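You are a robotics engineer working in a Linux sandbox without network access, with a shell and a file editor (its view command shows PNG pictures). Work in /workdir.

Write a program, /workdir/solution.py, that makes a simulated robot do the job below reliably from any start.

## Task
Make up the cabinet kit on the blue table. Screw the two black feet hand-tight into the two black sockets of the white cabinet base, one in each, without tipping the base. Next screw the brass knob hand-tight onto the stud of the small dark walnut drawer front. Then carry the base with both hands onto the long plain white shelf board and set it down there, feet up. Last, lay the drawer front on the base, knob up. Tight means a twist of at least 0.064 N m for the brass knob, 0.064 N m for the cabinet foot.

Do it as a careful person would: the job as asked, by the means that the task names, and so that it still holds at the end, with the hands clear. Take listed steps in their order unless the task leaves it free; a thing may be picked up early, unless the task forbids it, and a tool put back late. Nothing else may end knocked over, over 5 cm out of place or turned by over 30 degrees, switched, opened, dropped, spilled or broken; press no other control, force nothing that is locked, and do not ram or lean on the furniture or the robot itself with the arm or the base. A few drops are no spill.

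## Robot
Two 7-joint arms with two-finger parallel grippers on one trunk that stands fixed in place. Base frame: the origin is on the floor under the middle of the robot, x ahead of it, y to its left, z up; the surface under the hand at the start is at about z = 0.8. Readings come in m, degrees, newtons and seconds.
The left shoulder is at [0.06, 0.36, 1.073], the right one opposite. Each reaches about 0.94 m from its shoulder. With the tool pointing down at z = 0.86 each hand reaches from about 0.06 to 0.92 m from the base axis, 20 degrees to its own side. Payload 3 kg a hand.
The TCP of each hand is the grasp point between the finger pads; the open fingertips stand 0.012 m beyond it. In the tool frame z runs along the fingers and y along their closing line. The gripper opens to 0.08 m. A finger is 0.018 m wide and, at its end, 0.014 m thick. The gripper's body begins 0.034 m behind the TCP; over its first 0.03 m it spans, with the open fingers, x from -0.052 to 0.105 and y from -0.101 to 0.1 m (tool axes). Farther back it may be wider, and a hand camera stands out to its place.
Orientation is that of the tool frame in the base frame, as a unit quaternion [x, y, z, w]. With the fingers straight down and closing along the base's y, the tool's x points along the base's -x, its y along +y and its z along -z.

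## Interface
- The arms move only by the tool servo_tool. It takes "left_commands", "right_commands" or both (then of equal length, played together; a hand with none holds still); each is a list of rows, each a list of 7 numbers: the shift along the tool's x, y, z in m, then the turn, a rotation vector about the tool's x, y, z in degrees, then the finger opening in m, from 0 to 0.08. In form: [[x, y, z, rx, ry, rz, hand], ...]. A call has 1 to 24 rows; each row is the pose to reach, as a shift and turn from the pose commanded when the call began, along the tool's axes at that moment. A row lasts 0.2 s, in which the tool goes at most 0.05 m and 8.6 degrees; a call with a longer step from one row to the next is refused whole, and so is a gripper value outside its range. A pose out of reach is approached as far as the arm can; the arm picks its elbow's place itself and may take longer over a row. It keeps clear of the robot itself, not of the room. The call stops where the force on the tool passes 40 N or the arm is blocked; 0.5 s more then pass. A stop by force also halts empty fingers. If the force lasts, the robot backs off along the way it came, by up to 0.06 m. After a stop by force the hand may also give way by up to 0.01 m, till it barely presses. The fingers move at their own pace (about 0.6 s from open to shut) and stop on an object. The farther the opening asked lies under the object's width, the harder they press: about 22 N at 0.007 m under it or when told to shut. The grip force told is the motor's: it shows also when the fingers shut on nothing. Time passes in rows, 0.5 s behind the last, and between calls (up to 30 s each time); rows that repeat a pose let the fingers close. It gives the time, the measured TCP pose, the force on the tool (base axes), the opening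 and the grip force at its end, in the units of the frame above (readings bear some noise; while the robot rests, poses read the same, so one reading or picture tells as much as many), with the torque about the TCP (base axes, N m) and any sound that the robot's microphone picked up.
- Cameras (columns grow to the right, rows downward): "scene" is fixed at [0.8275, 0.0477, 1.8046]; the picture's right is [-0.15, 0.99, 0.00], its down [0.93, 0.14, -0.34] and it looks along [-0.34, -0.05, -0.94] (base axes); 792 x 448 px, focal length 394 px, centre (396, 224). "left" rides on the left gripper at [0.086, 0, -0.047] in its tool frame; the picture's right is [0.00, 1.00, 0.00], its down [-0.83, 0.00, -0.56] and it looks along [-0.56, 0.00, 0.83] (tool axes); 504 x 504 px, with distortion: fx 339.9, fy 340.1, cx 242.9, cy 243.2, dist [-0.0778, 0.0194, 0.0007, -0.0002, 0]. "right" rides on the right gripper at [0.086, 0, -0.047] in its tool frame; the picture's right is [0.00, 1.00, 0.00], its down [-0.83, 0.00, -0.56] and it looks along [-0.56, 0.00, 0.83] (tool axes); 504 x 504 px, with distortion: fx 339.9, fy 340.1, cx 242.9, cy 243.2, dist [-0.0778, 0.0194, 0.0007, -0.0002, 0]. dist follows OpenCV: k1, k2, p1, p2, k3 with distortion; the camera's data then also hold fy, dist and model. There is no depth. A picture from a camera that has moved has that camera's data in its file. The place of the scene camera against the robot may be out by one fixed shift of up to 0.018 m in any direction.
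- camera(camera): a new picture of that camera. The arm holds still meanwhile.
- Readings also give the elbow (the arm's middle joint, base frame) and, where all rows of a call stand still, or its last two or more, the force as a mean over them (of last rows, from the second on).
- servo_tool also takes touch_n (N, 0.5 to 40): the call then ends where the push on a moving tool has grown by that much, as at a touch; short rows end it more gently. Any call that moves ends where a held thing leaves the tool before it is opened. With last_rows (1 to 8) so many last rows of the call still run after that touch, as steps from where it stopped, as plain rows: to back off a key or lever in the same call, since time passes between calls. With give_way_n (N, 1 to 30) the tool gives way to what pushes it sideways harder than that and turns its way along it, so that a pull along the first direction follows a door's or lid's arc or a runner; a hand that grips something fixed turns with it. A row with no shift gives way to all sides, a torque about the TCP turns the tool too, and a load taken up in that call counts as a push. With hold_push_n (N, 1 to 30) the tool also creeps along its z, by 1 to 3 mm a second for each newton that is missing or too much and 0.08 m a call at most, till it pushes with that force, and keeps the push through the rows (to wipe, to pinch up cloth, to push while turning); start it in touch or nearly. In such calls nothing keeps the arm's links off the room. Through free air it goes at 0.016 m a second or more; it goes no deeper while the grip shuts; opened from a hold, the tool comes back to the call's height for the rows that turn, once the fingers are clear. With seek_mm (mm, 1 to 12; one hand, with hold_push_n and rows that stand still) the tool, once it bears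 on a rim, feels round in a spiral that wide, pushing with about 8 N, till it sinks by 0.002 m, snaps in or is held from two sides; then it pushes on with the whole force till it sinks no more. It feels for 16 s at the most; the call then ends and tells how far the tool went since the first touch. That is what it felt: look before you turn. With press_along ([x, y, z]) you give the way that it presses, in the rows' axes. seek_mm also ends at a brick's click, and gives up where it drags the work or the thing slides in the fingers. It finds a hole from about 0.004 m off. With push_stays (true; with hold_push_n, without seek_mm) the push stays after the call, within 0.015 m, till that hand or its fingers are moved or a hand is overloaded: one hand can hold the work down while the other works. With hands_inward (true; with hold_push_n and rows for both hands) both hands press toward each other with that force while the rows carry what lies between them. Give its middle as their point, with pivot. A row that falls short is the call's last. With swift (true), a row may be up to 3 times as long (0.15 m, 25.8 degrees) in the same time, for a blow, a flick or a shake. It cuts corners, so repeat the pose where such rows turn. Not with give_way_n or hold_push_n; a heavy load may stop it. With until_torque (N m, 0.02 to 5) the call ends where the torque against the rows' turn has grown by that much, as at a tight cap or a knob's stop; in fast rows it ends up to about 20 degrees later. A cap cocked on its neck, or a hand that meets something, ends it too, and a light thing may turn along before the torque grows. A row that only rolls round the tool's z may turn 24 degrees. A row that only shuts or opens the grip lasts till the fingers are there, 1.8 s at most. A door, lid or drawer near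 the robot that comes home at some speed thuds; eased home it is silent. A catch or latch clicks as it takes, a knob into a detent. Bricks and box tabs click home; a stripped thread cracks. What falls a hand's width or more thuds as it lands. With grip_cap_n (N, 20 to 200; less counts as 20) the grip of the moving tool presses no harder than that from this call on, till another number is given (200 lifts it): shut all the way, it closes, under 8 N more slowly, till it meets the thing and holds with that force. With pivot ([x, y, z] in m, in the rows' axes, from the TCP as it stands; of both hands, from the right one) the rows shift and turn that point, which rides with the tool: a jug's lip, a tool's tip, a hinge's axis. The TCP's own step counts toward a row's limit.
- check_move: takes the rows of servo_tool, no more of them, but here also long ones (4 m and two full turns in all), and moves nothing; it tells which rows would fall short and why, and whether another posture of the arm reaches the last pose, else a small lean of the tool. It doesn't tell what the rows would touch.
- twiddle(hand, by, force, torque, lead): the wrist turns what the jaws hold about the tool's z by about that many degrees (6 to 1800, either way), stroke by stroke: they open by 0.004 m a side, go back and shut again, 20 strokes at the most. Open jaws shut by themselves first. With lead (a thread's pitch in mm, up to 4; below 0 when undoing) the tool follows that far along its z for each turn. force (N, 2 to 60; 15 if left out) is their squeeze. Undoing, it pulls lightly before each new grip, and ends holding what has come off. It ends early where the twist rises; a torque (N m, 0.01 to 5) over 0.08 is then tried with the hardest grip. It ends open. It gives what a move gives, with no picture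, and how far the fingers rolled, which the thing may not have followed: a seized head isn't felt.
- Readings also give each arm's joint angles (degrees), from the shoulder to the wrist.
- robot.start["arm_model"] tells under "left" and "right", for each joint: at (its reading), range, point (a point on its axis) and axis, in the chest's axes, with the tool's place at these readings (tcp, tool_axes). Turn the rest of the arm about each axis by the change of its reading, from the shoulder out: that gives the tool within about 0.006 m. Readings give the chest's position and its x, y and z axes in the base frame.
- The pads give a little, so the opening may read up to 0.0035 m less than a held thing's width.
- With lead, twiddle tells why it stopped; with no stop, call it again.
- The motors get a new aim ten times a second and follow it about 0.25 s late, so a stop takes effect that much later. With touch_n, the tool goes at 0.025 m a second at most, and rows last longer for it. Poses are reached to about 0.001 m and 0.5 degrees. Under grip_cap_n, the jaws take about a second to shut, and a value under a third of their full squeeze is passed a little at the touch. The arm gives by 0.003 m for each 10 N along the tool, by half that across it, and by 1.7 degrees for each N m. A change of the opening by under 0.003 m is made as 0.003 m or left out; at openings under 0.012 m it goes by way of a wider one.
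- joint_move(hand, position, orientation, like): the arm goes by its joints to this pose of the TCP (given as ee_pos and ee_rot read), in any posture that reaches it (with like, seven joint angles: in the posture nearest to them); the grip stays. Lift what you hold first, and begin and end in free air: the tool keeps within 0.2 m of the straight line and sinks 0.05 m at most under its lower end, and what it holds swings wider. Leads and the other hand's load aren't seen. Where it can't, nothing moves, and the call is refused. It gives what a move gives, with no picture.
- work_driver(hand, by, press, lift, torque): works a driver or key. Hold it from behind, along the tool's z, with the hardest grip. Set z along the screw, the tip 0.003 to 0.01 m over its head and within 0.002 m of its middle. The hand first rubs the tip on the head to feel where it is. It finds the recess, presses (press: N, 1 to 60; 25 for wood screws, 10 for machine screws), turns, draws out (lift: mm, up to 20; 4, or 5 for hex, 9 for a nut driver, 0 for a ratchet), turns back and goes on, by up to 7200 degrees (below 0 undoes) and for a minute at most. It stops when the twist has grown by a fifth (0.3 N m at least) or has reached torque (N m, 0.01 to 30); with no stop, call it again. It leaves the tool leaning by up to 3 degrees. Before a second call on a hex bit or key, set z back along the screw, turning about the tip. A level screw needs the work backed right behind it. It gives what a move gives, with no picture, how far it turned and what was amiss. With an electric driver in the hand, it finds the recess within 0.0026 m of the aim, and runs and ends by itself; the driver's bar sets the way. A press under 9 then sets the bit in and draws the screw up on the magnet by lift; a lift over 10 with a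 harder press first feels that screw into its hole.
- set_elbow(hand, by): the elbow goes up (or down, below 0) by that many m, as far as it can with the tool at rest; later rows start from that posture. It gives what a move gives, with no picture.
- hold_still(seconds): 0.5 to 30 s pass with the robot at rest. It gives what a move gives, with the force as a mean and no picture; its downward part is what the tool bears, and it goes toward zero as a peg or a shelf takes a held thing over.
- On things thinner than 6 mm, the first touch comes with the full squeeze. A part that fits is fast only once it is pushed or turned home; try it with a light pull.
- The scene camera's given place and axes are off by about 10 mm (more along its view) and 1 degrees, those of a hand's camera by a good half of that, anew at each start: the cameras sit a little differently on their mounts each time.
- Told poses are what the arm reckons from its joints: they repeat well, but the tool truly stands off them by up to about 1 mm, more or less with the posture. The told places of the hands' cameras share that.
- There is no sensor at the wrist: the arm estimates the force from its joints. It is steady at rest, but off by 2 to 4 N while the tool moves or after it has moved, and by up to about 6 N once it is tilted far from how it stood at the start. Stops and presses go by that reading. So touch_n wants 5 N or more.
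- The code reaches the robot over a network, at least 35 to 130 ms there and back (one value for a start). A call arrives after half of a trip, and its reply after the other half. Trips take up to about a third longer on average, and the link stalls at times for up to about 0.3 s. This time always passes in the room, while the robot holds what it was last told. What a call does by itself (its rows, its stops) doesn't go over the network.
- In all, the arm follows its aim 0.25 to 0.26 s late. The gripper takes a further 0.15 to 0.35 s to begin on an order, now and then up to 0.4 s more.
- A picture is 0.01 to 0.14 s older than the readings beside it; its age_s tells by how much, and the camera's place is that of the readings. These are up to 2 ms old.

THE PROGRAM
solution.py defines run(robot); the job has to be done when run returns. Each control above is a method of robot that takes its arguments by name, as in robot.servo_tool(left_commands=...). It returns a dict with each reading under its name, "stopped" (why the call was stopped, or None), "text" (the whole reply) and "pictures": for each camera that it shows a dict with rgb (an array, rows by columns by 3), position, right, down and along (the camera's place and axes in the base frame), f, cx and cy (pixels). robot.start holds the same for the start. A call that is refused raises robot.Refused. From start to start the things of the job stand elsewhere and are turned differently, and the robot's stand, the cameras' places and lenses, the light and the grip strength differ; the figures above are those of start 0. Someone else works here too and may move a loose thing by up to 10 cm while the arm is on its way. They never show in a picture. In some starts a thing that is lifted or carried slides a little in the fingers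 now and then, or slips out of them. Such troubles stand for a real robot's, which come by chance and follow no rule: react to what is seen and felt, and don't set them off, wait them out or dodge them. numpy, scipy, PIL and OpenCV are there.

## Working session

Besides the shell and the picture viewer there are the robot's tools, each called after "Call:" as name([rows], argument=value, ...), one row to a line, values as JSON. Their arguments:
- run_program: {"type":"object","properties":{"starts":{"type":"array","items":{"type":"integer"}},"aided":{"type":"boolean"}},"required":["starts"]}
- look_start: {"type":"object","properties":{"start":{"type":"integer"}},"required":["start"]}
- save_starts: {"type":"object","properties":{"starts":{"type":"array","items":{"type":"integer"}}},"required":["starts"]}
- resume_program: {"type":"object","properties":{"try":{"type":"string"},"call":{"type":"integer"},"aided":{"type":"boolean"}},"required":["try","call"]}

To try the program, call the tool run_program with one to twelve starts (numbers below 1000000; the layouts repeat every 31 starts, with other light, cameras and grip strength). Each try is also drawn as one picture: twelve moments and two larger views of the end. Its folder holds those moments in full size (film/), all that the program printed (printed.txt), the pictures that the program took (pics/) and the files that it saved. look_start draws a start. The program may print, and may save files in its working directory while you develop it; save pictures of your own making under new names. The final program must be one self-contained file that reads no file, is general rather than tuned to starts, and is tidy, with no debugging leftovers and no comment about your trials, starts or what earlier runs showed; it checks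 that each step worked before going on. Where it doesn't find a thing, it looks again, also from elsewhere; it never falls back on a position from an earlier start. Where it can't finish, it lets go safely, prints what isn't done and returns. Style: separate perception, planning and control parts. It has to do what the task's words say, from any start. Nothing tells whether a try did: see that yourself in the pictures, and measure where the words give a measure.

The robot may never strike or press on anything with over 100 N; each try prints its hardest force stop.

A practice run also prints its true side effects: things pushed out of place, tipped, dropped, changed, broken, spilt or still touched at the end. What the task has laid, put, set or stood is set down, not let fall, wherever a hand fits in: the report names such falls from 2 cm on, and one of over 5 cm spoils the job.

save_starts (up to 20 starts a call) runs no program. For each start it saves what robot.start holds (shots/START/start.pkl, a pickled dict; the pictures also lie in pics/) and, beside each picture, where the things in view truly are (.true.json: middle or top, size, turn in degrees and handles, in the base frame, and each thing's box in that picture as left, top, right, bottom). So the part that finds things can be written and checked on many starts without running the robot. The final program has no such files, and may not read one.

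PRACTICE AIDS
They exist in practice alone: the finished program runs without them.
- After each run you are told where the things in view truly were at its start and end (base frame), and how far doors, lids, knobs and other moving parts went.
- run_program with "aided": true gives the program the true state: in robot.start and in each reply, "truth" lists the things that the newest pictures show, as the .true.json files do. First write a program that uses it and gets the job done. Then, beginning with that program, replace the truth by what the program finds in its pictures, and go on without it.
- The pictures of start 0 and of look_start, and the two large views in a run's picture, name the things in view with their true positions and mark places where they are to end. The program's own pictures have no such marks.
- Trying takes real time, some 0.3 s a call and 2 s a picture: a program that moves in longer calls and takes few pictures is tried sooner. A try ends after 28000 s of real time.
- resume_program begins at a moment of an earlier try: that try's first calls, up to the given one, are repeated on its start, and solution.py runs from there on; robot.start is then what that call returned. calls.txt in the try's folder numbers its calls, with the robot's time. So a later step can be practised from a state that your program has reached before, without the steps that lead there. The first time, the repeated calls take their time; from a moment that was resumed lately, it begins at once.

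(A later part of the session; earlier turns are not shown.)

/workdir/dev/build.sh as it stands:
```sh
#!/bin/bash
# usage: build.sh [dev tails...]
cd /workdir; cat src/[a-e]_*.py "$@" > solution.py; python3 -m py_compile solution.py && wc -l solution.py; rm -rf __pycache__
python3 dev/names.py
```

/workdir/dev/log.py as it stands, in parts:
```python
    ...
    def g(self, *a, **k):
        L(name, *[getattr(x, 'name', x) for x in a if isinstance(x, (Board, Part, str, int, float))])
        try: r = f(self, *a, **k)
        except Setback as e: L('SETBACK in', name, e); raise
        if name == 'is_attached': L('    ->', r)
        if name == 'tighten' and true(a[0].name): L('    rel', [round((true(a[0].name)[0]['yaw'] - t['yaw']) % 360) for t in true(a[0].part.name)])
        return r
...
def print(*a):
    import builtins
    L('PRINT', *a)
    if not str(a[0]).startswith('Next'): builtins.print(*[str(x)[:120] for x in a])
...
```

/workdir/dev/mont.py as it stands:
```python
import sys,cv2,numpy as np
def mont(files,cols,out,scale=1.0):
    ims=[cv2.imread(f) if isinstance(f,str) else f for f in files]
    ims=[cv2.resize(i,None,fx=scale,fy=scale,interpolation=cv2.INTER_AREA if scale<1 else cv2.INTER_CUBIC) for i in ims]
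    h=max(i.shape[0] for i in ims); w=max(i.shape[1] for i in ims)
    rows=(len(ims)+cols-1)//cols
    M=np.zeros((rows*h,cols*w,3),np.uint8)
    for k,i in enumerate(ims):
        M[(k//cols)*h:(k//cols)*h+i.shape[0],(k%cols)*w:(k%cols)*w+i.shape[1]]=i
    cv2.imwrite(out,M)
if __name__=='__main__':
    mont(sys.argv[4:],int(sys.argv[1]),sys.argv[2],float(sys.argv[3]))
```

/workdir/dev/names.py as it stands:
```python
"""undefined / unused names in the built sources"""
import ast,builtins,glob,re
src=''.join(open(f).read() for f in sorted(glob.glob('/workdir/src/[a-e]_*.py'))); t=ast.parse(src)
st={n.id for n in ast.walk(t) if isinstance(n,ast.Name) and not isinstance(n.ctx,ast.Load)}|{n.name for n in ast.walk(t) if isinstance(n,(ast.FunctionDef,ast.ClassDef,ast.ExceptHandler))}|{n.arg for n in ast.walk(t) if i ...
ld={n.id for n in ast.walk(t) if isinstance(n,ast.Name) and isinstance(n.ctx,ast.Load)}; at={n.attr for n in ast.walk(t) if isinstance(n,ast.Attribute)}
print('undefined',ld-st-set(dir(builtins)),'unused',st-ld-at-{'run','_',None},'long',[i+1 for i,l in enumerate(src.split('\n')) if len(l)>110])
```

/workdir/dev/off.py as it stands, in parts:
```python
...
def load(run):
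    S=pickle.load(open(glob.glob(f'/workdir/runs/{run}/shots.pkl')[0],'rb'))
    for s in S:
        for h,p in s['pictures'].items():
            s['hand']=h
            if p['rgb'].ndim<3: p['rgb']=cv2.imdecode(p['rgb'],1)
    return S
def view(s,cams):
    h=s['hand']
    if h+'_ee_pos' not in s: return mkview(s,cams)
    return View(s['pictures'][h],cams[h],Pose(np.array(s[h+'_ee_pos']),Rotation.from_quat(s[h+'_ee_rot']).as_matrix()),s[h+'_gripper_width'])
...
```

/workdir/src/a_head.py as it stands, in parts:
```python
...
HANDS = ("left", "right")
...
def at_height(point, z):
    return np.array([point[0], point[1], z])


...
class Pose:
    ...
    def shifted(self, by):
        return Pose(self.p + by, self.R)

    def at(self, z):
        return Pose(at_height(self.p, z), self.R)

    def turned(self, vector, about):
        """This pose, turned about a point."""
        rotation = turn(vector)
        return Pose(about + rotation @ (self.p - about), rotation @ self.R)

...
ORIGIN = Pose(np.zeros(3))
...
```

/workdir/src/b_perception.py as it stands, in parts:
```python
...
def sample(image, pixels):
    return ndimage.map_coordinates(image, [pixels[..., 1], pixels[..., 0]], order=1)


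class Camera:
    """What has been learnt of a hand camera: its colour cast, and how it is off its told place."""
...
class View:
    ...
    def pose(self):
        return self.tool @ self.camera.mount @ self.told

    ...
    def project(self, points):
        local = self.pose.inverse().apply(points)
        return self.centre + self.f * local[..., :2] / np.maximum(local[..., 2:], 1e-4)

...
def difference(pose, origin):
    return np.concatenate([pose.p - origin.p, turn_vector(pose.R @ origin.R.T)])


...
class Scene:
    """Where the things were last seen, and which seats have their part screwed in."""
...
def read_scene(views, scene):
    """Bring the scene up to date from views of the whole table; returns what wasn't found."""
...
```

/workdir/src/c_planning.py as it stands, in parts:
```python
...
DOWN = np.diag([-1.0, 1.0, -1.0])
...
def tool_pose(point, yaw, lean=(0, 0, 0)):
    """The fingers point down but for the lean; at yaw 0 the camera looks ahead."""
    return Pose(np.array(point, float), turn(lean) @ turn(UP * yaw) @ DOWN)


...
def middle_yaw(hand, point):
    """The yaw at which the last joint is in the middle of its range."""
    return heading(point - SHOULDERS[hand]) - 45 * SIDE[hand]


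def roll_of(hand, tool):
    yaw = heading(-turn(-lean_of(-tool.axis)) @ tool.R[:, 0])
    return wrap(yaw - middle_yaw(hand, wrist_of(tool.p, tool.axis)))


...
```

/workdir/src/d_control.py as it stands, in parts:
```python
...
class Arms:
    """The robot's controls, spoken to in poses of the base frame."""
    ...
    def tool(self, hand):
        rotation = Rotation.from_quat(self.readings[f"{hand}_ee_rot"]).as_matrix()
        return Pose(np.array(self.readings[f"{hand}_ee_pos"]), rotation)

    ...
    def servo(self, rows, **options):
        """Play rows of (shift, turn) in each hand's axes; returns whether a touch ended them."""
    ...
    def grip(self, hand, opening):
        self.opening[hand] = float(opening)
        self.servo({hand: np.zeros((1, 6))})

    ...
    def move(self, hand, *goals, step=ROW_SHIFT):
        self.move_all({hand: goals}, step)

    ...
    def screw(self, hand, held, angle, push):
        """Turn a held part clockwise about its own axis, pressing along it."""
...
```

```bash
cd /workdir/dev && ls ../runs/023_start49; sed -n 134,141p ../runs/023_start49/calls.txt | cut -c1-700; python3 - <<'E'
from off import *
S=load('023_start49')
for i in (16,17,45,46,47,55,56,57,58):
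    s=S[i];h=s['hand'];print(i,s['time'],h,s[h+'_joint angles'],s[h+'_elbow'],s[h+'_ee_pos'],s[h+'_grip_force'])
import pickle
st=pickle.load(open('/workdir/shots/0/start.pkl','rb'))
print(st['arm_model']['left']['range'],st['arm_model']['right']['range'])
E
cat x1.py | head -40
```

```text
calls.txt
film
film.png
log.txt
pics
printed.txt
shots.pkl
solution.py
134 297.2 s servo_tool
135 297.4 s camera
136 298.7 s servo_tool
137 298.8 s camera
138 300.5 s servo_tool
139 301.5 s servo_tool
140 302.7 s servo_tool
141 308.1 s servo_tool
16 85.7 right [18.2, 14.4, -5.6, 88.4, -18.3, 82.2, -74.1] [0.213, -0.318, 1.359] [0.6802, -0.2794, 1.1509] 0.1
17 98.3 right [14.0, 29.4, 14.9, 95.6, -9.2, 56.1, -184.8] [0.2731, -0.285, 1.3089] [0.6642, -0.0575, 0.9559] 0.0
45 262.4 left [2.8, 56.3, 13.7, 65.2, -13.2, 60.1, 105.1] [0.3661, 0.3261, 1.182] [0.8115, 0.2083, 0.8518] 40.8
46 297.2 left [-8.8, 65.1, 37.0, 60.4, -37.0, 65.1, -132.9] [0.3781, 0.359, 1.1471] [0.8155, 0.1966, 0.8377] 39.8
47 298.7 left [-9.1, 65.4, 37.8, 60.2, -37.8, 65.4, -139.6] [0.3782, 0.3601, 1.1449] [0.8156, 0.1965, 0.8377] 40.2
55 337.3 left [4.8, 56.1, 11.9, 67.3, -11.7, 57.8, 105.3] [0.3649, 0.3179, 1.182] [0.8042, 0.1948, 0.8388] 40.2
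56 337.3 left [4.8, 56.1, 11.9, 67.3, -11.7, 57.8, 105.3] [0.3649, 0.3179, 1.182] [0.8042, 0.1948, 0.8388] 40.2
57 339.0 left [4.0, 56.4, 12.9, 67.2, -12.5, 57.3, 99.2] [0.366, 0.32, 1.1808] [0.8056, 0.1948, 0.8385] 39.4
58 347.2 left [-12.3, 6.8, 30.0, 87.7, 7.7, 118.6, 20.3] [0.174, 0.343, 1.3781] [0.499, 0.1986, 1.2191] 0.0
[[-164.0, 164.0], [-99.0, 99.0], [-164.0, 164.0], [6.0, 174.0], [-164.0, 164.0], [-33.0, 179.0], [-209.0, 119.0]] [[-164.0, 164.0], [-99.0, 99.0], [-164.0, 164.0], [6.0, 174.0], [-164.0, 164.0], [-33.0, 179.0], [-209.0, 119.0]]
def run(robot):
    a=Arms(robot)
    try:
        T={}
        for (x,y,z,yaw,pitch,w) in ((0.5,0.22,1.22,0,34,0.05),(0.68,0.22,1.16,0,18,0.08),(0.68,0.26,1.15,-90,20,0.08)):
            a.opening={h:w for h in HANDS}
            a.travel({h:tool_pose((x,SIDE[h]*y-0.02,z),SIDE[h]*yaw,pitch*direction(SIDE[h]*yaw+90)) for h in HANDS})
            for h in HANDS:
                v=a.look(h); print(h,v.told.p,a.cameras[h].placed,a.cameras[h].mount.p,a.width(h),a.roll(h),a.readings[h+'_joint angles'])
                for n in ('knob','foot','drawer'):
                    if true(a,n): T[n]=np.array(min(true(a,n),key=lambda t:t['centre'][0])['centre'])
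        park={h:tool_pose((0.45,0.45*SIDE[h],1.08),0) for h in HANDS}
        for h,n,z in (('left','knob',0.85),('right','foot',0.90)):
            p=at_height(T[n],z)
            for k,w in enumerate((0.08,0.06,0.04,0.08)):
                a.opening[h]=w; g=tool_pose(p,middle_yaw(h,p)-135+90*k)
                if k==0: a.travel({**park,h:g})
                a.move(h,g); a.move(h,g); v=a.look(h); print(h,v.told.p,a.width(h),a.roll(h))
    finally: dump()
```

```bash
cd /workdir/dev && cat > x2.py <<'E'
def run(robot):
    a=Arms(robot); h='left'; a.opening[h]=0.0
    a.readings.update(robot.hold_still(seconds=0.5))
    held=Pose(np.array([0.001,0.0004,0.021]),DOWN)
    def pr():
        r=a.readings; print(r['time'],r[h+'_joint angles'],r[h+'_ee_pos'],r[h+'_ft_force'],r[h+'_wrist_torque'],[(t['centre'],t['yaw'],t.get('tilt')) for t in r.get('truth',[]) if t['name'].split()[-1] in ('knob','front') and 'goal' not in t['name']])
    pr()
    for k in range(4):
        try: a.screw(h,held,7,12)
        except Setback as e: print(a.readings['text'][:900])
        pr()
E
./build.sh dev/x2.py
```

```text
1709 solution.py
undefined set() unused {'__post_init__', '__matmul__', '__init__'} long []
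```

Call:
resume_program(try="023_start49", call=137, aided=true)

```text
start 49: the program ran to its end; ended at 305 s after 5 calls; force stops 0; side effects: front knob is still touched; picture: runs/024_start49/film.png
truly, at the start (base frame, m): upturned cabinet base middle [0.75, -0.05, 0.815], turned -180.0 degrees; walnut drawer front middle [0.813, 0.198, 0.809], turned 101.0 degrees; white cabinet shelf middle [0.4, -0.05, 0.808], turned 90.0 degrees; cabinet foot middle [0.68, -0.25, 0.839], turned 90.0 degrees; first nail middle [0.392, 0.31, 0.854], slid to 0.0 (shut 0.0, open 0.02); brass knob middle [0.7, 0.15, 0.814], turned 90.0 degrees; nail batten middle [0.39, 0.37, 0.819], turned 92.0 degrees; cabinet foot middle [0.83, -0.25, 0.839], turned 90.0 degrees; meter power button middle [0.67, 0.365, 0.836], slid to -0.0 (shut 0.0, open 0.003); moisture meter middle [0.641, 0.365, 0.814], turned 90.0 degrees; cordless driver middle [0.58, 0.537, 0.83], turned 90.0 degrees; cordless driver battery middle [0.688, 0.52, 0.83], turned 90.0 degrees
truly, at the end (base frame, m): upturned cabinet base middle [0.717, -0.084, 0.815], turned 81.0 degrees; walnut drawer front middle [0.815, 0.198, 0.809], turned 74.0 degrees; white cabinet shelf middle [0.4, -0.05, 0.808], turned 90.0 degrees; brass knob middle [0.815, 0.198, 0.832], turned -111.0 degrees; cabinet foot middle [0.731, 0.005, 0.869], turned -171.0 degrees; meter power button middle [0.67, 0.365, 0.836], slid to -0.0 (shut 0.0, open 0.003); moisture meter middle [0.641, 0.365, 0.814], turned 90.0 degrees; cabinet foot middle [0.704, -0.173, 0.869], turned -95.0 degrees; table fence middle [0.585, -0.761, 0.82], slid to 0.0 (shut 0.0, open 0.42)
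truly, parts that move: first nail slides from 0 (shut) to 20 (open) mm: 0 at the start, 0 to 0 on the way, 0 at the end; meter power button slides from 0 (shut) to 3 (open) mm: -0 at the start, -0 to -0 on the way, -0 at the end; third castor fork turns from 0 (shut) to 360 (open) degrees: 0 at the start, 0 to 0 on the way, 0 at the end; third castor wheel turns from 0 (shut) to 360 (open) degrees: -0 at the start, -0 to -0 on the way, -0 at the end; second castor fork turns from 0 (shut) to 360 (open) degrees: 0 at the start, 0 to 0 on the way, 0 at the end; second castor wheel turns from 0 (shut) to 360 (open) degrees: -0 at the start, -0 to -0 on the way, -0 at the end; table fence slides from 0 (shut) to 420 (open) mm: 0 at the start, 0 to 0 on the way, 0 at the end
300.0 [-9.1, 65.4, 37.8, 60.2, -37.8, 65.4, -139.7] [0.8154, 0.1966, 0.838] [-3.7, -2.4, 13.4] [0.27, -0.11, 0.12] [([0.815, 0.197, 0.809], 97.0, 0), ([0.815, 0.197, 0.832], -85.0, 0)]
301.2 [-9.7, 65.4, 38.5, 60.8, -38.6, 65.1, -145.8] [0.8151, 0.1971, 0.8378] [1.3, -2.4, 12.6] [0.05, 0.13, 0.45] [([0.815, 0.197, 0.809], 94.0, 0), ([0.815, 0.197, 0.832], -91.0, 0)]
302.4 [-10.2, 65.6, 39.3, 61.0, -39.3, 65.3, -152.6] [0.8145, 0.1968, 0.8375] [-0.1, -1.5, 11.6] [0.24, 0.06, 0.37] [([0.814, 0.197, 0.809], 87.0, 0), ([0.814, 0.197, 0.832], -98.0, 0)]
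303.6 [-10.5, 65.9, 40.0, 60.9, -40.1, 65.5, -159.4] [0.8147, 0.1969, 0.8374] [-0.9, -3.2, 12.6] [0.38, -0.01, 0.33] [([0.814, 0.198, 0.809], 81.0, 0), ([0.814, 0.198, 0.832], -104.0, 0)]
304.8 [-10.4, 66.5, 40.6, 59.9, -40.6, 66.4, -166.3] [0.8154, 0.1974, 0.8375] [0.1, -1.6, 10.6] [0.22, 0.03, 0.37] [([0.815, 0.198, 0.809], 74.0, 0), ([0.815, 0.198, 0.832], -111.0, 0)]
```

```bash
cd /workdir/dev && cat > x2.py <<'E'
def run(robot):
    a=Arms(robot); h='left'; a.opening[h]=0.0
    a.readings.update(robot.hold_still(seconds=0.5))
    rng=np.random.default_rng(0)
    def tr(): return {t['name'].split()[-1]:(t['centre'],t['yaw'],t.get('tilt')) for t in a.readings.get('truth',[]) if t['name'].split()[-1] in ('knob','front') and 'goal' not in t['name']}
    def pr():
        r=a.readings; print(r['time'],r[h+'_ee_pos'],r[h+'_ft_force'],tr())
    def turn_by(angle,push,held):
        n=max(3,int(abs(angle)/7.4)+1); p=a.tool(h).p
        rows=[difference(ORIGIN.turned(-held.axis*s,held.p),ORIGIN) for s in np.linspace(0,angle,n+1)[1:]]
        try: a.servo({h:rows},hold_push_n=push,press_along=(-held.axis).tolist())
        except Setback as e: print(angle,str(e)[:100]); pr()
        if np.linalg.norm(a.tool(h).p-p)>0.003: print('jump',angle,a.tool(h).p-p)
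    r0=roll_of(h,a.tool(h)); rel=[]
    for k in range(60):
        held=Pose(np.array([rng.normal(0,0.001),0.0004,0.021]),DOWN)
        turn_by(roll_of(h,a.tool(h))-r0-60,12,held); t=tr(); rel.append(round(t['front'][1]-t['knob'][1])%360)
        for ang in (53,7,7,7): turn_by(ang,12,held)
        t=tr(); rel.append(round(t['front'][1]-t['knob'][1])%360)
    print(rel[:12],rel[-6:]); pr()
E
./build.sh dev/x2.py
```

```text
1718 solution.py
undefined set() unused {'__init__', '__post_init__', '__matmul__'} long []
```

Call:
resume_program(try="023_start49", call=137, aided=true)

```text
start 49: the program ran to its end; ended at 813 s after 301 calls; force stops 1, the hardest at 133 N; side effects: front knob is still touched; picture: runs/025_start49/film.png
truly, at the start (base frame, m): upturned cabinet base middle [0.75, -0.05, 0.815], turned -180.0 degrees; walnut drawer front middle [0.813, 0.198, 0.809], turned 101.0 degrees; white cabinet shelf middle [0.4, -0.05, 0.808], turned 90.0 degrees; cabinet foot middle [0.68, -0.25, 0.839], turned 90.0 degrees; first nail middle [0.392, 0.31, 0.854], slid to 0.0 (shut 0.0, open 0.02); brass knob middle [0.7, 0.15, 0.814], turned 90.0 degrees; nail batten middle [0.39, 0.37, 0.819], turned 92.0 degrees; cabinet foot middle [0.83, -0.25, 0.839], turned 90.0 degrees; meter power button middle [0.67, 0.365, 0.836], slid to -0.0 (shut 0.0, open 0.003); moisture meter middle [0.641, 0.365, 0.814], turned 90.0 degrees; cordless driver middle [0.58, 0.537, 0.83], turned 90.0 degrees; cordless driver battery middle [0.688, 0.52, 0.83], turned 90.0 degrees
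truly, at the end (base frame, m): upturned cabinet base middle [0.717, -0.084, 0.815], turned 81.0 degrees; walnut drawer front middle [0.82, 0.188, 0.809], turned 83.0 degrees; white cabinet shelf middle [0.4, -0.05, 0.808], turned 90.0 degrees; brass knob middle [0.82, 0.188, 0.832], turned -102.0 degrees; cabinet foot middle [0.731, 0.005, 0.869], turned -171.0 degrees; meter power button middle [0.67, 0.365, 0.836], slid to -0.0 (shut 0.0, open 0.003); moisture meter middle [0.641, 0.365, 0.814], turned 90.0 degrees; cabinet foot middle [0.704, -0.173, 0.869], turned -95.0 degrees; table fence middle [0.585, -0.761, 0.82], slid to 0.0 (shut 0.0, open 0.42)
truly, parts that move: first nail slides from 0 (shut) to 20 (open) mm: 0 at the start, 0 to 0 on the way, 0 at the end; meter power button slides from 0 (shut) to 3 (open) mm: -0 at the start, -0 to -0 on the way, -0 at the end; table fence slides from 0 (shut) to 420 (open) mm: 0 at the start, 0 to 0 on the way, 0 at the end
7 stopped in row 3 (left hand): the force on the tool passed its limit at 133 N (the readings are from
358.6 [0.8179, 0.1909, 0.8398] [1.9, -2.3, 0.9] {'front': ([0.817, 0.19, 0.812], 102.0, 1), 'knob': ([0.817, 0.191, 0.836], -83.0, 1)}
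jump 7 [ 0.0024 -0.005   0.0022]
jump 7 [ 0.0022 -0.0016 -0.0033]
jump -74.05802977808571 [-0.002   0.0023  0.0004]
[123, 185, 113, 185, 112, 186, 112, 185, 111, 185, 111, 185] [113, 185, 111, 185, 111, 185]
813.4 [0.8213, 0.1878, 0.831] [0.4, -2.0, 13.0] {'front': ([0.82, 0.188, 0.809], 83.0, 0), 'knob': ([0.82, 0.188, 0.832], -102.0, 0)}
```

```bash
cd /workdir/dev && cat > x2.py <<'E'
def run(robot):
    a=Arms(robot); h='left'; a.opening[h]=0.0
    a.readings.update(robot.hold_still(seconds=0.5))
    rng=np.random.default_rng(1); out=[]
    def tr(): return {t['name'].split()[-1]:(t['centre'],t['yaw'],t.get('tilt')) for t in a.readings.get('truth',[]) if t['name'].split()[-1] in ('knob','front') and 'goal' not in t['name']}
    def turn_by(tag,angle,push,held):
        n=max(3,int(abs(angle)/7.4)+1); p=a.tool(h)
        rows=[difference(ORIGIN.turned(-held.axis*s,held.p),ORIGIN) for s in np.linspace(0,angle,n+1)[1:]]
        try: a.servo({h:rows},hold_push_n=push,press_along=(-held.axis).tolist(),touch_n=14)
        except Setback as e: print(angle,str(e)[:200]); raise
        r=a.readings; t=tr()
        out.append(f"{tag} {angle:.0f} {r['time']} {r[h+'_ee_pos']} {r[h+'_ft_force']} {r[h+'_wrist_torque']} {r[h+'_gripper_width']} {r[h+'_grip_force']} rel {round(t['front'][1]-t['knob'][1])%360} {t} {((a.tool(h).p-p.p)@p.R*1000).round(1)} {r['stopped']}")
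    r0=roll_of(h,a.tool(h))
    try:
      for k in range(150):
        held=Pose(np.array([rng.normal(0,0.001),0.0004,0.021]),DOWN)
        if k%10==9:
            a.grip(h,0.055); t=tr(); a.move(h,tool_pose(at_height(t['knob'][0],0.839),middle_yaw(h,a.tool(h).p)+roll_of(h,a.tool(h)))); a.grip(h,0)
        turn_by('back',roll_of(h,a.tool(h))-r0-60,12,held)
        for j,ang in enumerate((53,7,7,7)): turn_by(j,ang,12,held)
    finally: open('log.txt','w').write('\n'.join(out))
E
./build.sh dev/x2.py
```

```text
1719 solution.py
undefined set() unused {'__init__', '__matmul__', '__post_init__'} long []
```

Call:
resume_program(try="023_start49", call=137, aided=true)

```text
start 49: the program ran to its end; ended at 1378 s after 805 calls; force stops 1, the hardest at 77 N; side effects: front knob is still touched; picture: runs/026_start49/film.png
truly, at the start (base frame, m): upturned cabinet base middle [0.75, -0.05, 0.815], turned -180.0 degrees; walnut drawer front middle [0.813, 0.198, 0.809], turned 101.0 degrees; white cabinet shelf middle [0.4, -0.05, 0.808], turned 90.0 degrees; cabinet foot middle [0.68, -0.25, 0.839], turned 90.0 degrees; first nail middle [0.392, 0.31, 0.854], slid to 0.0 (shut 0.0, open 0.02); brass knob middle [0.7, 0.15, 0.814], turned 90.0 degrees; nail batten middle [0.39, 0.37, 0.819], turned 92.0 degrees; cabinet foot middle [0.83, -0.25, 0.839], turned 90.0 degrees; meter power button middle [0.67, 0.365, 0.836], slid to -0.0 (shut 0.0, open 0.003); moisture meter middle [0.641, 0.365, 0.814], turned 90.0 degrees; cordless driver middle [0.58, 0.537, 0.83], turned 90.0 degrees; cordless driver battery middle [0.688, 0.52, 0.83], turned 90.0 degrees
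truly, at the end (base frame, m): upturned cabinet base middle [0.717, -0.084, 0.815], turned 81.0 degrees; walnut drawer front middle [0.853, 0.201, 0.809], turned 56.0 degrees; white cabinet shelf middle [0.4, -0.05, 0.808], turned 90.0 degrees; brass knob middle [0.853, 0.201, 0.832], turned -129.0 degrees; cabinet foot middle [0.731, 0.005, 0.869], turned -171.0 degrees; meter power button middle [0.67, 0.365, 0.836], slid to -0.0 (shut 0.0, open 0.003); moisture meter middle [0.641, 0.365, 0.814], turned 90.0 degrees; cabinet foot middle [0.704, -0.173, 0.869], turned -95.0 degrees; table fence middle [0.585, -0.761, 0.82], slid to 0.0 (shut 0.0, open 0.42)
truly, parts that move: first nail slides from 0 (shut) to 20 (open) mm: 0 at the start, 0 to 0 on the way, 0 at the end; meter power button slides from 0 (shut) to 3 (open) mm: -0 at the start, -0 to -0 on the way, -0 at the end; table fence slides from 0 (shut) to 420 (open) mm: 0 at the start, 0 to 0 on the way, 0 at the end
```

```bash
cd /workdir/runs; f=$(ls -d 0*| tail -1)/log.txt; wc -l $f; head -5 $f | cut -c1-260; grep -n -B1 -v "None$" $f | cut -c1-360 | head -30
```

```text
749 026_start49/log.txt
back -60 302.4 [0.8151, 0.197, 0.838] [0.3, 0.0, 10.0] [0.24, -0.1, 0.11] 0.0306 40.3 rel 123 {'front': ([0.815, 0.196, 0.809], 98.0, 0), 'knob': ([0.815, 0.196, 0.833], -25.0, 0)} [-0.4 -0.6 -0.2] None
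0 53 304.6 [0.8155, 0.1963, 0.8377] [-2.2, -2.5, 12.4] [0.11, -0.08, 0.19] 0.0306 39.9 rel 176 {'front': ([0.815, 0.196, 0.809], 98.0, 0), 'knob': ([0.815, 0.196, 0.833], -78.0, 0)} [-0.6  0.6  0.3] None
1 7 305.8 [0.8156, 0.1962, 0.8376] [0.0, -2.8, 11.6] [0.22, 0.08, 0.16] 0.0306 40.0 rel 183 {'front': ([0.815, 0.196, 0.809], 98.0, 0), 'knob': ([0.815, 0.196, 0.832], -85.0, 0)} [0.1 0.1 0.1] None
2 7 307.0 [0.8154, 0.1965, 0.8375] [1.4, -2.1, 10.8] [0.3, 0.27, 0.33] 0.0306 39.7 rel 185 {'front': ([0.815, 0.197, 0.809], 94.0, 0), 'knob': ([0.815, 0.197, 0.832], -91.0, 0)} [-0.1 -0.3  0.1] None
3 7 308.2 [0.8151, 0.197, 0.8373] [1.2, -2.9, 11.8] [0.41, 0.11, 0.35] 0.0306 39.9 rel 185 {'front': ([0.814, 0.197, 0.809], 87.0, 0), 'knob': ([0.814, 0.197, 0.832], -98.0, 0)} [-0.2 -0.5  0.2] None
45-3 7 377.0 [0.8161, 0.1961, 0.8374] [-0.6, -2.0, 12.9] [0.17, 0.2, 0.13] 0.0306 39.9 rel 184 {'front': ([0.815, 0.196, 0.809], 85.0, 0), 'knob': ([0.815, 0.196, 0.832], -99.0, 0)} [0. 0. 0.] None
46:back -74 384.0 [0.8157, 0.196, 0.838] [-0.2, -2.4, -1.1] [0.26, 0.06, -0.11] 0.0306 40.0 rel 153 {'front': ([0.816, 0.196, 0.809], 87.0, 0), 'knob': ([0.816, 0.196, 0.833], -66.0, 0)} [ 0.8  0.1 -0.4] stopped in row 6 (left hand): the force on the tool changed by as much as was asked; the commanded pose now lies on the row's line, as far along as the tool
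47:0 53 385.1 [0.817, 0.1961, 0.8376] [2.0, -2.9, 1.5] [0.42, 0.16, 0.1] 0.0306 39.9 rel 161 {'front': ([0.818, 0.196, 0.809], 87.0, 0), 'knob': ([0.818, 0.196, 0.833], -74.0, 0)} [1.1 0.6 0.4] stopped in row 3 (left hand): the force on the tool changed by as much as was asked; the commanded pose now lies on the row's line, as far along as the tool got
48:1 7 386.5 [0.8196, 0.1895, 0.8388] [0.5, -1.5, -0.6] [0.34, 0.13, 0.13] 0.0309 40.1 rel 185 {'front': ([0.818, 0.188, 0.811], 114.0, 1), 'knob': ([0.818, 0.189, 0.834], -71.0, 1)} [-0.4  7.1 -1.2] stopped in row 3 (left hand): the force on the tool passed its limit at 77 N (the readings are from after the stop); the commanded pose is now the measured one
49:2 7 387.8 [0.8216, 0.1896, 0.8375] [-1.1, -1.1, 0.6] [0.24, -0.03, 0.17] 0.0309 39.6 rel 184 {'front': ([0.82, 0.189, 0.809], 110.0, 0), 'knob': ([0.82, 0.189, 0.832], -74.0, 0)} [1.9 0.5 1.3] stopped in row 3 (left hand): the force on the tool changed by as much as was asked; the commanded pose now lies on the row's line, as far along as the tool got
--
245-3 7 738.0 [0.8238, 0.187, 0.8372] [-3.9, 0.7, 10.5] [0.04, -0.26, 0.07] 0.0306 39.9 rel 173 {'front': ([0.823, 0.187, 0.809], 93.0, 0), 'knob': ([0.823, 0.187, 0.833], -80.0, 0)} [-0.1  0.1  0.1] None
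246:back -74 743.7 [0.8242, 0.1865, 0.8389] [-0.1, -1.2, -0.9] [0.26, 0.06, -0.04] 0.0306 40.5 rel 160 {'front': ([0.824, 0.187, 0.809], 93.0, 0), 'knob': ([0.824, 0.187, 0.833], -67.0, 0)} [ 1.2  0.2 -0.2] stopped in row 4 (left hand): the force on the tool changed by as much as was asked; the commanded pose now lies on the row's line, as far along as the t
247:0 53 744.8 [0.8247, 0.186, 0.8388] [-1.6, -0.1, 0.7] [0.13, -0.14, 0.05] 0.0306 40.3 rel 169 {'front': ([0.825, 0.186, 0.809], 95.0, 0), 'knob': ([0.825, 0.186, 0.833], -74.0, 0)} [0.4 0.6 0.1] stopped in row 3 (left hand): the force on the tool changed by as much as was asked; the commanded pose now lies on the row's line, as far along as the tool got
--
295-3 7 826.0 [0.8267, 0.1864, 0.8377] [-2.7, 2.1, 13.0] [0.06, -0.16, 0.0] 0.0306 40.2 rel 168 {'front': ([0.827, 0.186, 0.809], 89.0, 0), 'knob': ([0.827, 0.186, 0.833], -79.0, 0)} [0. 0. 0.] None
296:back -74 832.1 [0.8283, 0.1859, 0.8384] [1.9, -1.3, -1.4] [0.09, 0.21, 0.04] 0.0306 40.0 rel 159 {'front': ([0.828, 0.186, 0.809], 90.0, 0), 'knob': ([0.828, 0.186, 0.833], -69.0, 0)} [ 1.1 -0.5  0.2] stopped in row 3 (left hand): the force on the tool changed by as much as was asked; the commanded pose now lies on the row's line, as far along as the too
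297:0 53 833.2 [0.8287, 0.1857, 0.8384] [-1.0, 0.1, -0.2] [0.15, -0.12, -0.03] 0.0306 40.5 rel 167 {'front': ([0.828, 0.186, 0.809], 91.0, 0), 'knob': ([0.828, 0.186, 0.833], -76.0, 0)} [0.4 0.3 0. ] stopped in row 3 (left hand): the force on the tool changed by as much as was asked; the commanded pose now lies on the row's line, as far along as the tool got
298:1 7 834.4 [0.8296, 0.1848, 0.8383] [1.5, 0.7, 1.4] [-0.12, 0.24, 0.16] 0.0306 40.2 rel 172 {'front': ([0.83, 0.185, 0.809], 92.0, 0), 'knob': ([0.83, 0.185, 0.833], -80.0, 0)} [0.9 0.9 0.1] stopped in row 3 (left hand): the force on the tool changed by as much as was asked; the commanded pose now lies on the row's line, as far along as the tool got
299:2 7 835.7 [0.8313, 0.1842, 0.8383] [1.1, -0.8, 0.2] [0.15, 0.21, 0.04] 0.0306 40.2 rel 177 {'front': ([0.831, 0.184, 0.809], 92.0, 0), 'knob': ([0.831, 0.184, 0.833], -85.0, 0)} [1.7 0.6 0. ] stopped in row 3 (left hand): the force on the tool changed by as much as was asked; the commanded pose now lies on the row's line, as far along as the tool got
--
345-3 7 914.6 [0.8324, 0.1842, 0.8375] [0.7, -4.7, 10.5] [0.18, 0.16, 0.13] 0.0306 39.9 rel 169 {'front': ([0.832, 0.184, 0.809], 89.0, 0), 'knob': ([0.832, 0.184, 0.833], -80.0, 0)} [0.3 0.1 0. ] None
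346:back -74 922.0 [0.8321, 0.1832, 0.838] [-0.8, -1.7, 0.4] [0.13, 0.04, 0.09] 0.0306 40.2 rel 112 {'front': ([0.833, 0.184, 0.809], 89.0, 0), 'knob': ([0.833, 0.184, 0.833], -23.0, 0)} [ 0.8  0.7 -0. ] stopped in row 10 (left hand): the force on the tool changed by as much as was asked; the commanded pose now lies on the row's line, as far along as the too
347:0 53 923.7 [0.8342, 0.1837, 0.8382] [0.5, -2.5, 0.0] [0.44, 0.0, 0.09] 0.0306 40.1 rel 137 {'front': ([0.835, 0.184, 0.809], 88.0, 0), 'knob': ([0.835, 0.184, 0.833], -49.0, 0)} [ 1.6  1.4 -0.2] stopped in row 6 (left hand): the force on the tool changed by as much as was asked; the commanded pose now lies on the row's line, as far along as the tool got
348:1 7 925.0 [0.835, 0.1838, 0.838] [-0.4, -0.5, 2.7] [0.07, -0.08, -0.02] 0.0306 39.9 rel 142 {'front': ([0.836, 0.184, 0.809], 88.0, 0), 'knob': ([0.836, 0.184, 0.833], -54.0, 0)} [0.7 0.3 0.2] stopped in row 3 (left hand): the force on the tool changed by as much as was asked; the commanded pose now lies on the row's line, as far along as the tool got
--
395-3 7 1004.1 [0.8369, 0.1838, 0.8373] [-0.7, 0.4, 12.0] [-0.07, -0.05, 0.16] 0.0306 40.6 rel 165 {'front': ([0.838, 0.184, 0.809], 85.0, 0), 'knob': ([0.838, 0.184, 0.833], -80.0, 0)} [0.4 0.  0.1] None
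396:back -74 1010.1 [0.8389, 0.1832, 0.8389] [0.4, -1.8, 0.2] [0.18, 0.13, 0.05] 0.0306 40.0 rel 154 {'front': ([0.839, 0.183, 0.809], 85.0, 0), 'knob': ([0.839, 0.183, 0.833], -69.0, 0)} [ 1.   0.3 -0.1] stopped in row 3 (left hand): the force on the tool changed by as much as was asked; the commanded pose now lies on the row's line, as far along as the too
397:0 53 1011.5 [0.8406, 0.1832, 0.8389] [-0.2, 0.2, 2.4] [0.09, -0.02, 0.03] 0.0306 39.3 rel 175 {'front': ([0.841, 0.184, 0.809], 87.0, 0), 'knob': ([0.841, 0.184, 0.833], -88.0, 0)} [1.7 0.3 0. ] stopped in row 5 (left hand): the force on the tool changed by as much as was asked; the commanded pose now lies on the row's line, as far along as the tool got
--
445-3 7 1093.5 [0.8421, 0.1821, 0.8373] [3.4, -1.3, 11.6] [-0.19, 0.46, 0.02] 0.0306 40.2 rel 152 {'front': ([0.842, 0.182, 0.809], 73.0, 0), 'knob': ([0.842, 0.182, 0.833], -79.0, 0)} [0.4 0.1 0. ] None
446:back -74 1099.7 [0.8424, 0.182, 0.8385] [-0.3, -1.4, -0.8] [0.3, 0.05, -0.01] 0.0306 39.4 rel 141 {'front': ([0.843, 0.182, 0.809], 73.0, 0), 'knob': ([0.843, 0.182, 0.833], -68.0, 0)} [0.5 0.4 0.1] stopped in row 3 (left hand): the force on the tool changed by as much as was asked; the commanded pose now lies on the row's line, as far along as the tool 
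447:0 53 1100.9 [0.8432, 0.1819, 0.8384] [-0.3, 0.1, -0.2] [0.16, -0.03, 0.06] 0.0306 40.1 rel 151 {'front': ([0.844, 0.182, 0.809], 73.0, 0), 'knob': ([0.844, 0.182, 0.833], -78.0, 0)} [0.8 0.2 0.1] stopped in row 3 (left hand): the force on the tool changed by as much as was asked; the commanded pose now lies on the row's line, as far along as the tool got
448:1 7 1102.2 [0.8444, 0.1817, 0.8384] [-0.7, -2.1, 0.0] [0.24, -0.04, 0.1] 0.0306 39.9 rel 156 {'front': ([0.845, 0.181, 0.809], 73.0, 0), 'knob': ([0.845, 0.181, 0.833], -83.0, 0)} [1.2 0.2 0. ] stopped in row 3 (left hand): the force on the tool changed by as much as was asked; the commanded pose now lies on the row's line, as far along as the tool got
449:2 7 1103.7 [0.8463, 0.1816, 0.8385] [1.2, 0.3, 0.7] [-0.05, 0.12, 0.1] 0.0306 39.9 rel 162 {'front': ([0.847, 0.182, 0.809], 73.0, 0), 'knob': ([0.847, 0.182, 0.833], -89.0, 0)} [ 1.9 -0.  -0.1] stopped in row 3 (left hand): the force on the tool changed by as much as was asked; the commanded pose now lies on the row's line, as far along as the tool got
```

```bash
cd /workdir/dev && grep -B6 "passed its limit" ../runs/020*/log.txt | cut -c1-190 | head -8; python3 - <<'E'
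from off import *
ims=[]
for run in ('023_start49','021_start0'):
    S=load(run); c={h:Camera() for h in HANDS}; V=[view(s,c) for s in S[:6]]; sc=Scene(); read_scene(V,sc)
    X,Y=np.meshgrid(np.arange(0.15,1.05,0.0015),np.arange(-0.7,0.7,0.0015),indexing='ij'); P=np.dstack([X,Y,X*0+0.8])
    acc=0;w=0
    for v in V[:4]:
        px=v.project(P); cl=sample(v.clear,px)*(1/np.linalg.norm(P-v.pose.p,axis=-1))**12
        acc=acc+np.dstack([sample(v.rgb[...,k],px) for k in (2,1,0)])*cl[...,None]; w=w+cl
    im=np.clip(acc/(w[...,None]+1e-9),0,255).astype(np.uint8).copy()
    for y in np.arange(-0.6,0.7,0.1): cv2.putText(im,f'|{y:.1f}',(int((y+0.7)/0.0015)-2,590),0,0.4,(0,255,255))
    ims.append(im)
cv2.imwrite('m.png',np.vstack(ims))
E
```

```text
../runs/020_start0/log.txt-    again socket 1.0 moved [-0.1 -0.2] -0.0 err [1.5 1.1] 
../runs/020_start0/log.txt-    seat err [1.5 1.1 0. ] by board [1.6 1.3 0. ]
../runs/020_start0/log.txt-  [26] t 39.1 4  r [0.6144, 0.0037, 0.9157] roll 145/133 lean 0.3 F [-0.5, 0.1, 0.9] Tz -0.01 w 0.0554  
../runs/020_start0/log.txt-  [27] t 40.9 11 {'touch_n': 6} r [0.6141, 0.0034, 0.908] roll 145/133 lean 0.2 F [0.0, 0.2, 1.9] Tz 0.18 w 0.0554  TOUCH
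../runs/020_start0/log.txt-    touch 5.6
../runs/020_start0/log.txt-wind base 1 470.0 5
../runs/020_start0/log.txt:  [28] t 45.8 20 {'hold_push_n': 5} r [0.6132, 0.0017, 0.9068] roll 2/-0 lean 0.7 F [-0.1, 1.4, -0.5] Tz 0.0 w 0.0554  stopped in row 20 (right hand): the force on
../runs/020_start0/log.txt:SETBACK in wind stopped in row 20 (right hand): the force on the tool passed its limit at 40 N (the readings are from after the stop); the commanded pose is now th
```

View /workdir/dev/m.png

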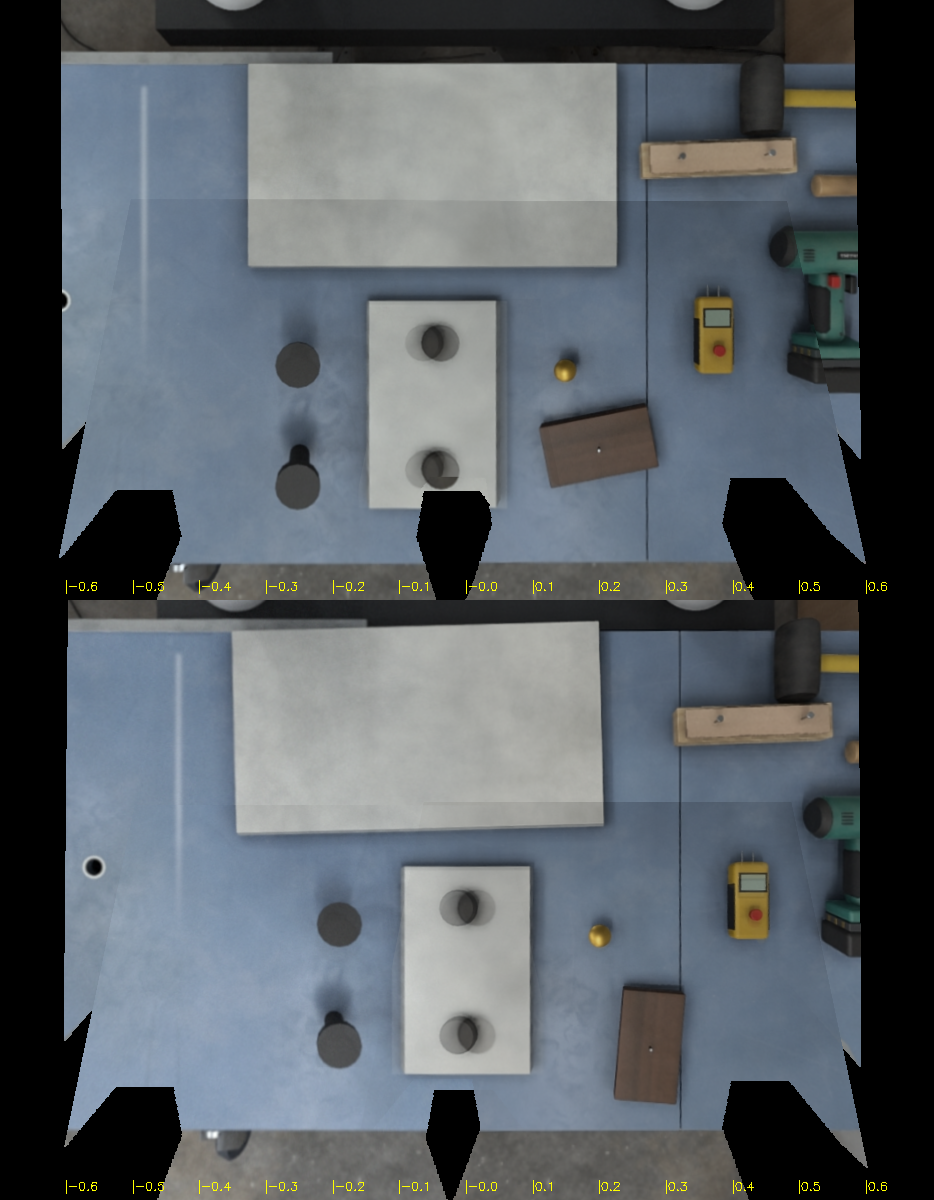

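```bash
cd /workdir/dev && cat > x2.py <<'E'
def run(robot):
    a=Arms(robot); h='left'; a.opening[h]=0.0
    a.readings.update(robot.hold_still(seconds=0.5))
    rng=np.random.default_rng(1); out=[]
    def tr(): return {t['name'].split()[-1]:(t['centre'],t['yaw'],t.get('tilt')) for t in a.readings.get('truth',[]) if t['name'].split()[-1] in ('knob','front') and 'goal' not in t['name']}
    def play(angles,push,xy):
        held=Pose(np.array([rng.normal(0,0.001),0.0004,0.021]),DOWN); tool=a.tool(h); before=tr()
        d=np.append(np.array(xy)-before['front'][0][:2],0)@tool.R
        rows=[difference(ORIGIN.turned(-held.axis*s,held.p).shifted(d*(k+1)/len(angles)),ORIGIN) for k,s in enumerate(angles)]
        try: a.servo({h:rows},hold_push_n=push,press_along=(-held.axis).tolist())
        except Setback as e:
            out.append(f"{before} -> {tr()} {str(e)[:90]}"); return str(e).split(' N')[0].split()[-1]
    def regrip(roll):
        a.grip(h,0.055); p=at_height(tr()['knob'][0],0.839); g=tool_pose(p,middle_yaw(h,p)+roll)
        a.move(h,a.tool(h).at(0.846),g.at(0.846),g); a.grip(h,0)
    try:
      for yaw,y,push in CONDITIONS:
        xy=(0.815,y); regrip(120)
        while tr()['front'][1]>yaw+3: play([2,4,6] if (tr()['front'][1]-tr()['knob'][1])%360>165 else [6,12,18],5,tr()['front'][0][:2])
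        hits=[]
        for k in range(45):
            if k%15==0 or (hits and hits[-1]): regrip(-60)
            hits.append(play(-7*np.r_[1:13,11:-1:-1],push,xy))
        print(yaw,y,push,[x for x in hits if x],tr()['front'])
    finally: open('log.txt','w').write('\n'.join(out))
CONDITIONS=[(97,0.197,12),(97,0.197,5),(97,0.197,2),(97,0.22,12),(97,0.26,12),(97,0.17,12),(50,0.19,12),(50,0.24,12),(2,0.232,12),(2,0.26,12)]
E
./build.sh dev/x2.py
```

```text
1724 solution.py
undefined set() unused {'__matmul__', '__init__', '__post_init__'} long []
```

Call:
resume_program(try="023_start49", call=137, aided=true)

```text
start 49: the program ran to its end; ended at 3065 s after 627 calls; force stops 1, the hardest at 59 N; side effects: front knob is still touched; picture: runs/027_start49/film.png
truly, at the start (base frame, m): upturned cabinet base middle [0.75, -0.05, 0.815], turned -180.0 degrees; walnut drawer front middle [0.813, 0.198, 0.809], turned 101.0 degrees; white cabinet shelf middle [0.4, -0.05, 0.808], turned 90.0 degrees; cabinet foot middle [0.68, -0.25, 0.839], turned 90.0 degrees; first nail middle [0.392, 0.31, 0.854], slid to 0.0 (shut 0.0, open 0.02); brass knob middle [0.7, 0.15, 0.814], turned 90.0 degrees; nail batten middle [0.39, 0.37, 0.819], turned 92.0 degrees; cabinet foot middle [0.83, -0.25, 0.839], turned 90.0 degrees; meter power button middle [0.67, 0.365, 0.836], slid to -0.0 (shut 0.0, open 0.003); moisture meter middle [0.641, 0.365, 0.814], turned 90.0 degrees; cordless driver middle [0.58, 0.537, 0.83], turned 90.0 degrees; cordless driver battery middle [0.688, 0.52, 0.83], turned 90.0 degrees
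truly, at the end (base frame, m): upturned cabinet base middle [0.717, -0.084, 0.815], turned 81.0 degrees; walnut drawer front middle [0.815, 0.26, 0.809], turned -12.0 degrees; white cabinet shelf middle [0.4, -0.05, 0.808], turned 90.0 degrees; brass knob middle [0.815, 0.26, 0.833], turned 169.0 degrees; meter power button middle [0.67, 0.365, 0.836], slid to -0.0 (shut 0.0, open 0.003); moisture meter middle [0.641, 0.365, 0.814], turned 90.0 degrees; cabinet foot middle [0.731, 0.005, 0.869], turned -171.0 degrees; cabinet foot middle [0.704, -0.173, 0.869], turned -95.0 degrees; table fence middle [0.585, -0.761, 0.82], slid to 0.0 (shut 0.0, open 0.42)
truly, parts that move: first nail slides from 0 (shut) to 20 (open) mm: 0 at the start, 0 to 0 on the way, 0 at the end; meter power button slides from 0 (shut) to 3 (open) mm: -0 at the start, -0 to -0 on the way, -0 at the end; table fence slides from 0 (shut) to 420 (open) mm: 0 at the start, 0 to 0 on the way, 0 at the end
97 0.197 12 [] ([0.815, 0.197, 0.809], 101.0, 0)
97 0.197 5 ['59'] ([0.815, 0.197, 0.809], 98.0, 0)
97 0.197 2 [] ([0.815, 0.197, 0.809], 73.0, 0)
97 0.22 12 [] ([0.815, 0.22, 0.809], 78.0, 0)
97 0.26 12 [] ([0.815, 0.261, 0.809], 84.0, 0)
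97 0.17 12 [] ([0.815, 0.17, 0.809], 80.0, 0)
50 0.19 12 [] ([0.814, 0.19, 0.809], 53.0, 0)
50 0.24 12 [] ([0.816, 0.24, 0.809], 55.0, 0)
2 0.232 12 ['one'] ([0.815, 0.232, 0.809], -14.0, 0)
2 0.26 12 [] ([0.815, 0.26, 0.809], -12.0, 0)
```

```bash
cd /workdir/runs; f=$(ls -d 0*| tail -1)/log.txt; cut -c1-270 $f | head -12
```

```text
{'front': ([0.816, 0.197, 0.809], 94.0, 0), 'knob': ([0.816, 0.197, 0.833], -86.0, 0)} -> {'front': ([0.815, 0.192, 0.809], 94.0, 0), 'knob': ([0.815, 0.192, 0.833], -85.0, 0)} stopped in row 1 (left hand): the force on the tool passed its limit at 59 N (the readings
{'front': ([0.814, 0.232, 0.809], 1.0, 0), 'knob': ([0.814, 0.232, 0.832], 176.0, 0)} -> {'front': ([0.811, 0.201, 0.809], -18.0, 0), 'knob': ([0.811, 0.201, 0.832], 157.0, 0)} stopped in row 24 (left hand): the held thing left the tool; the commanded pose is now the
```

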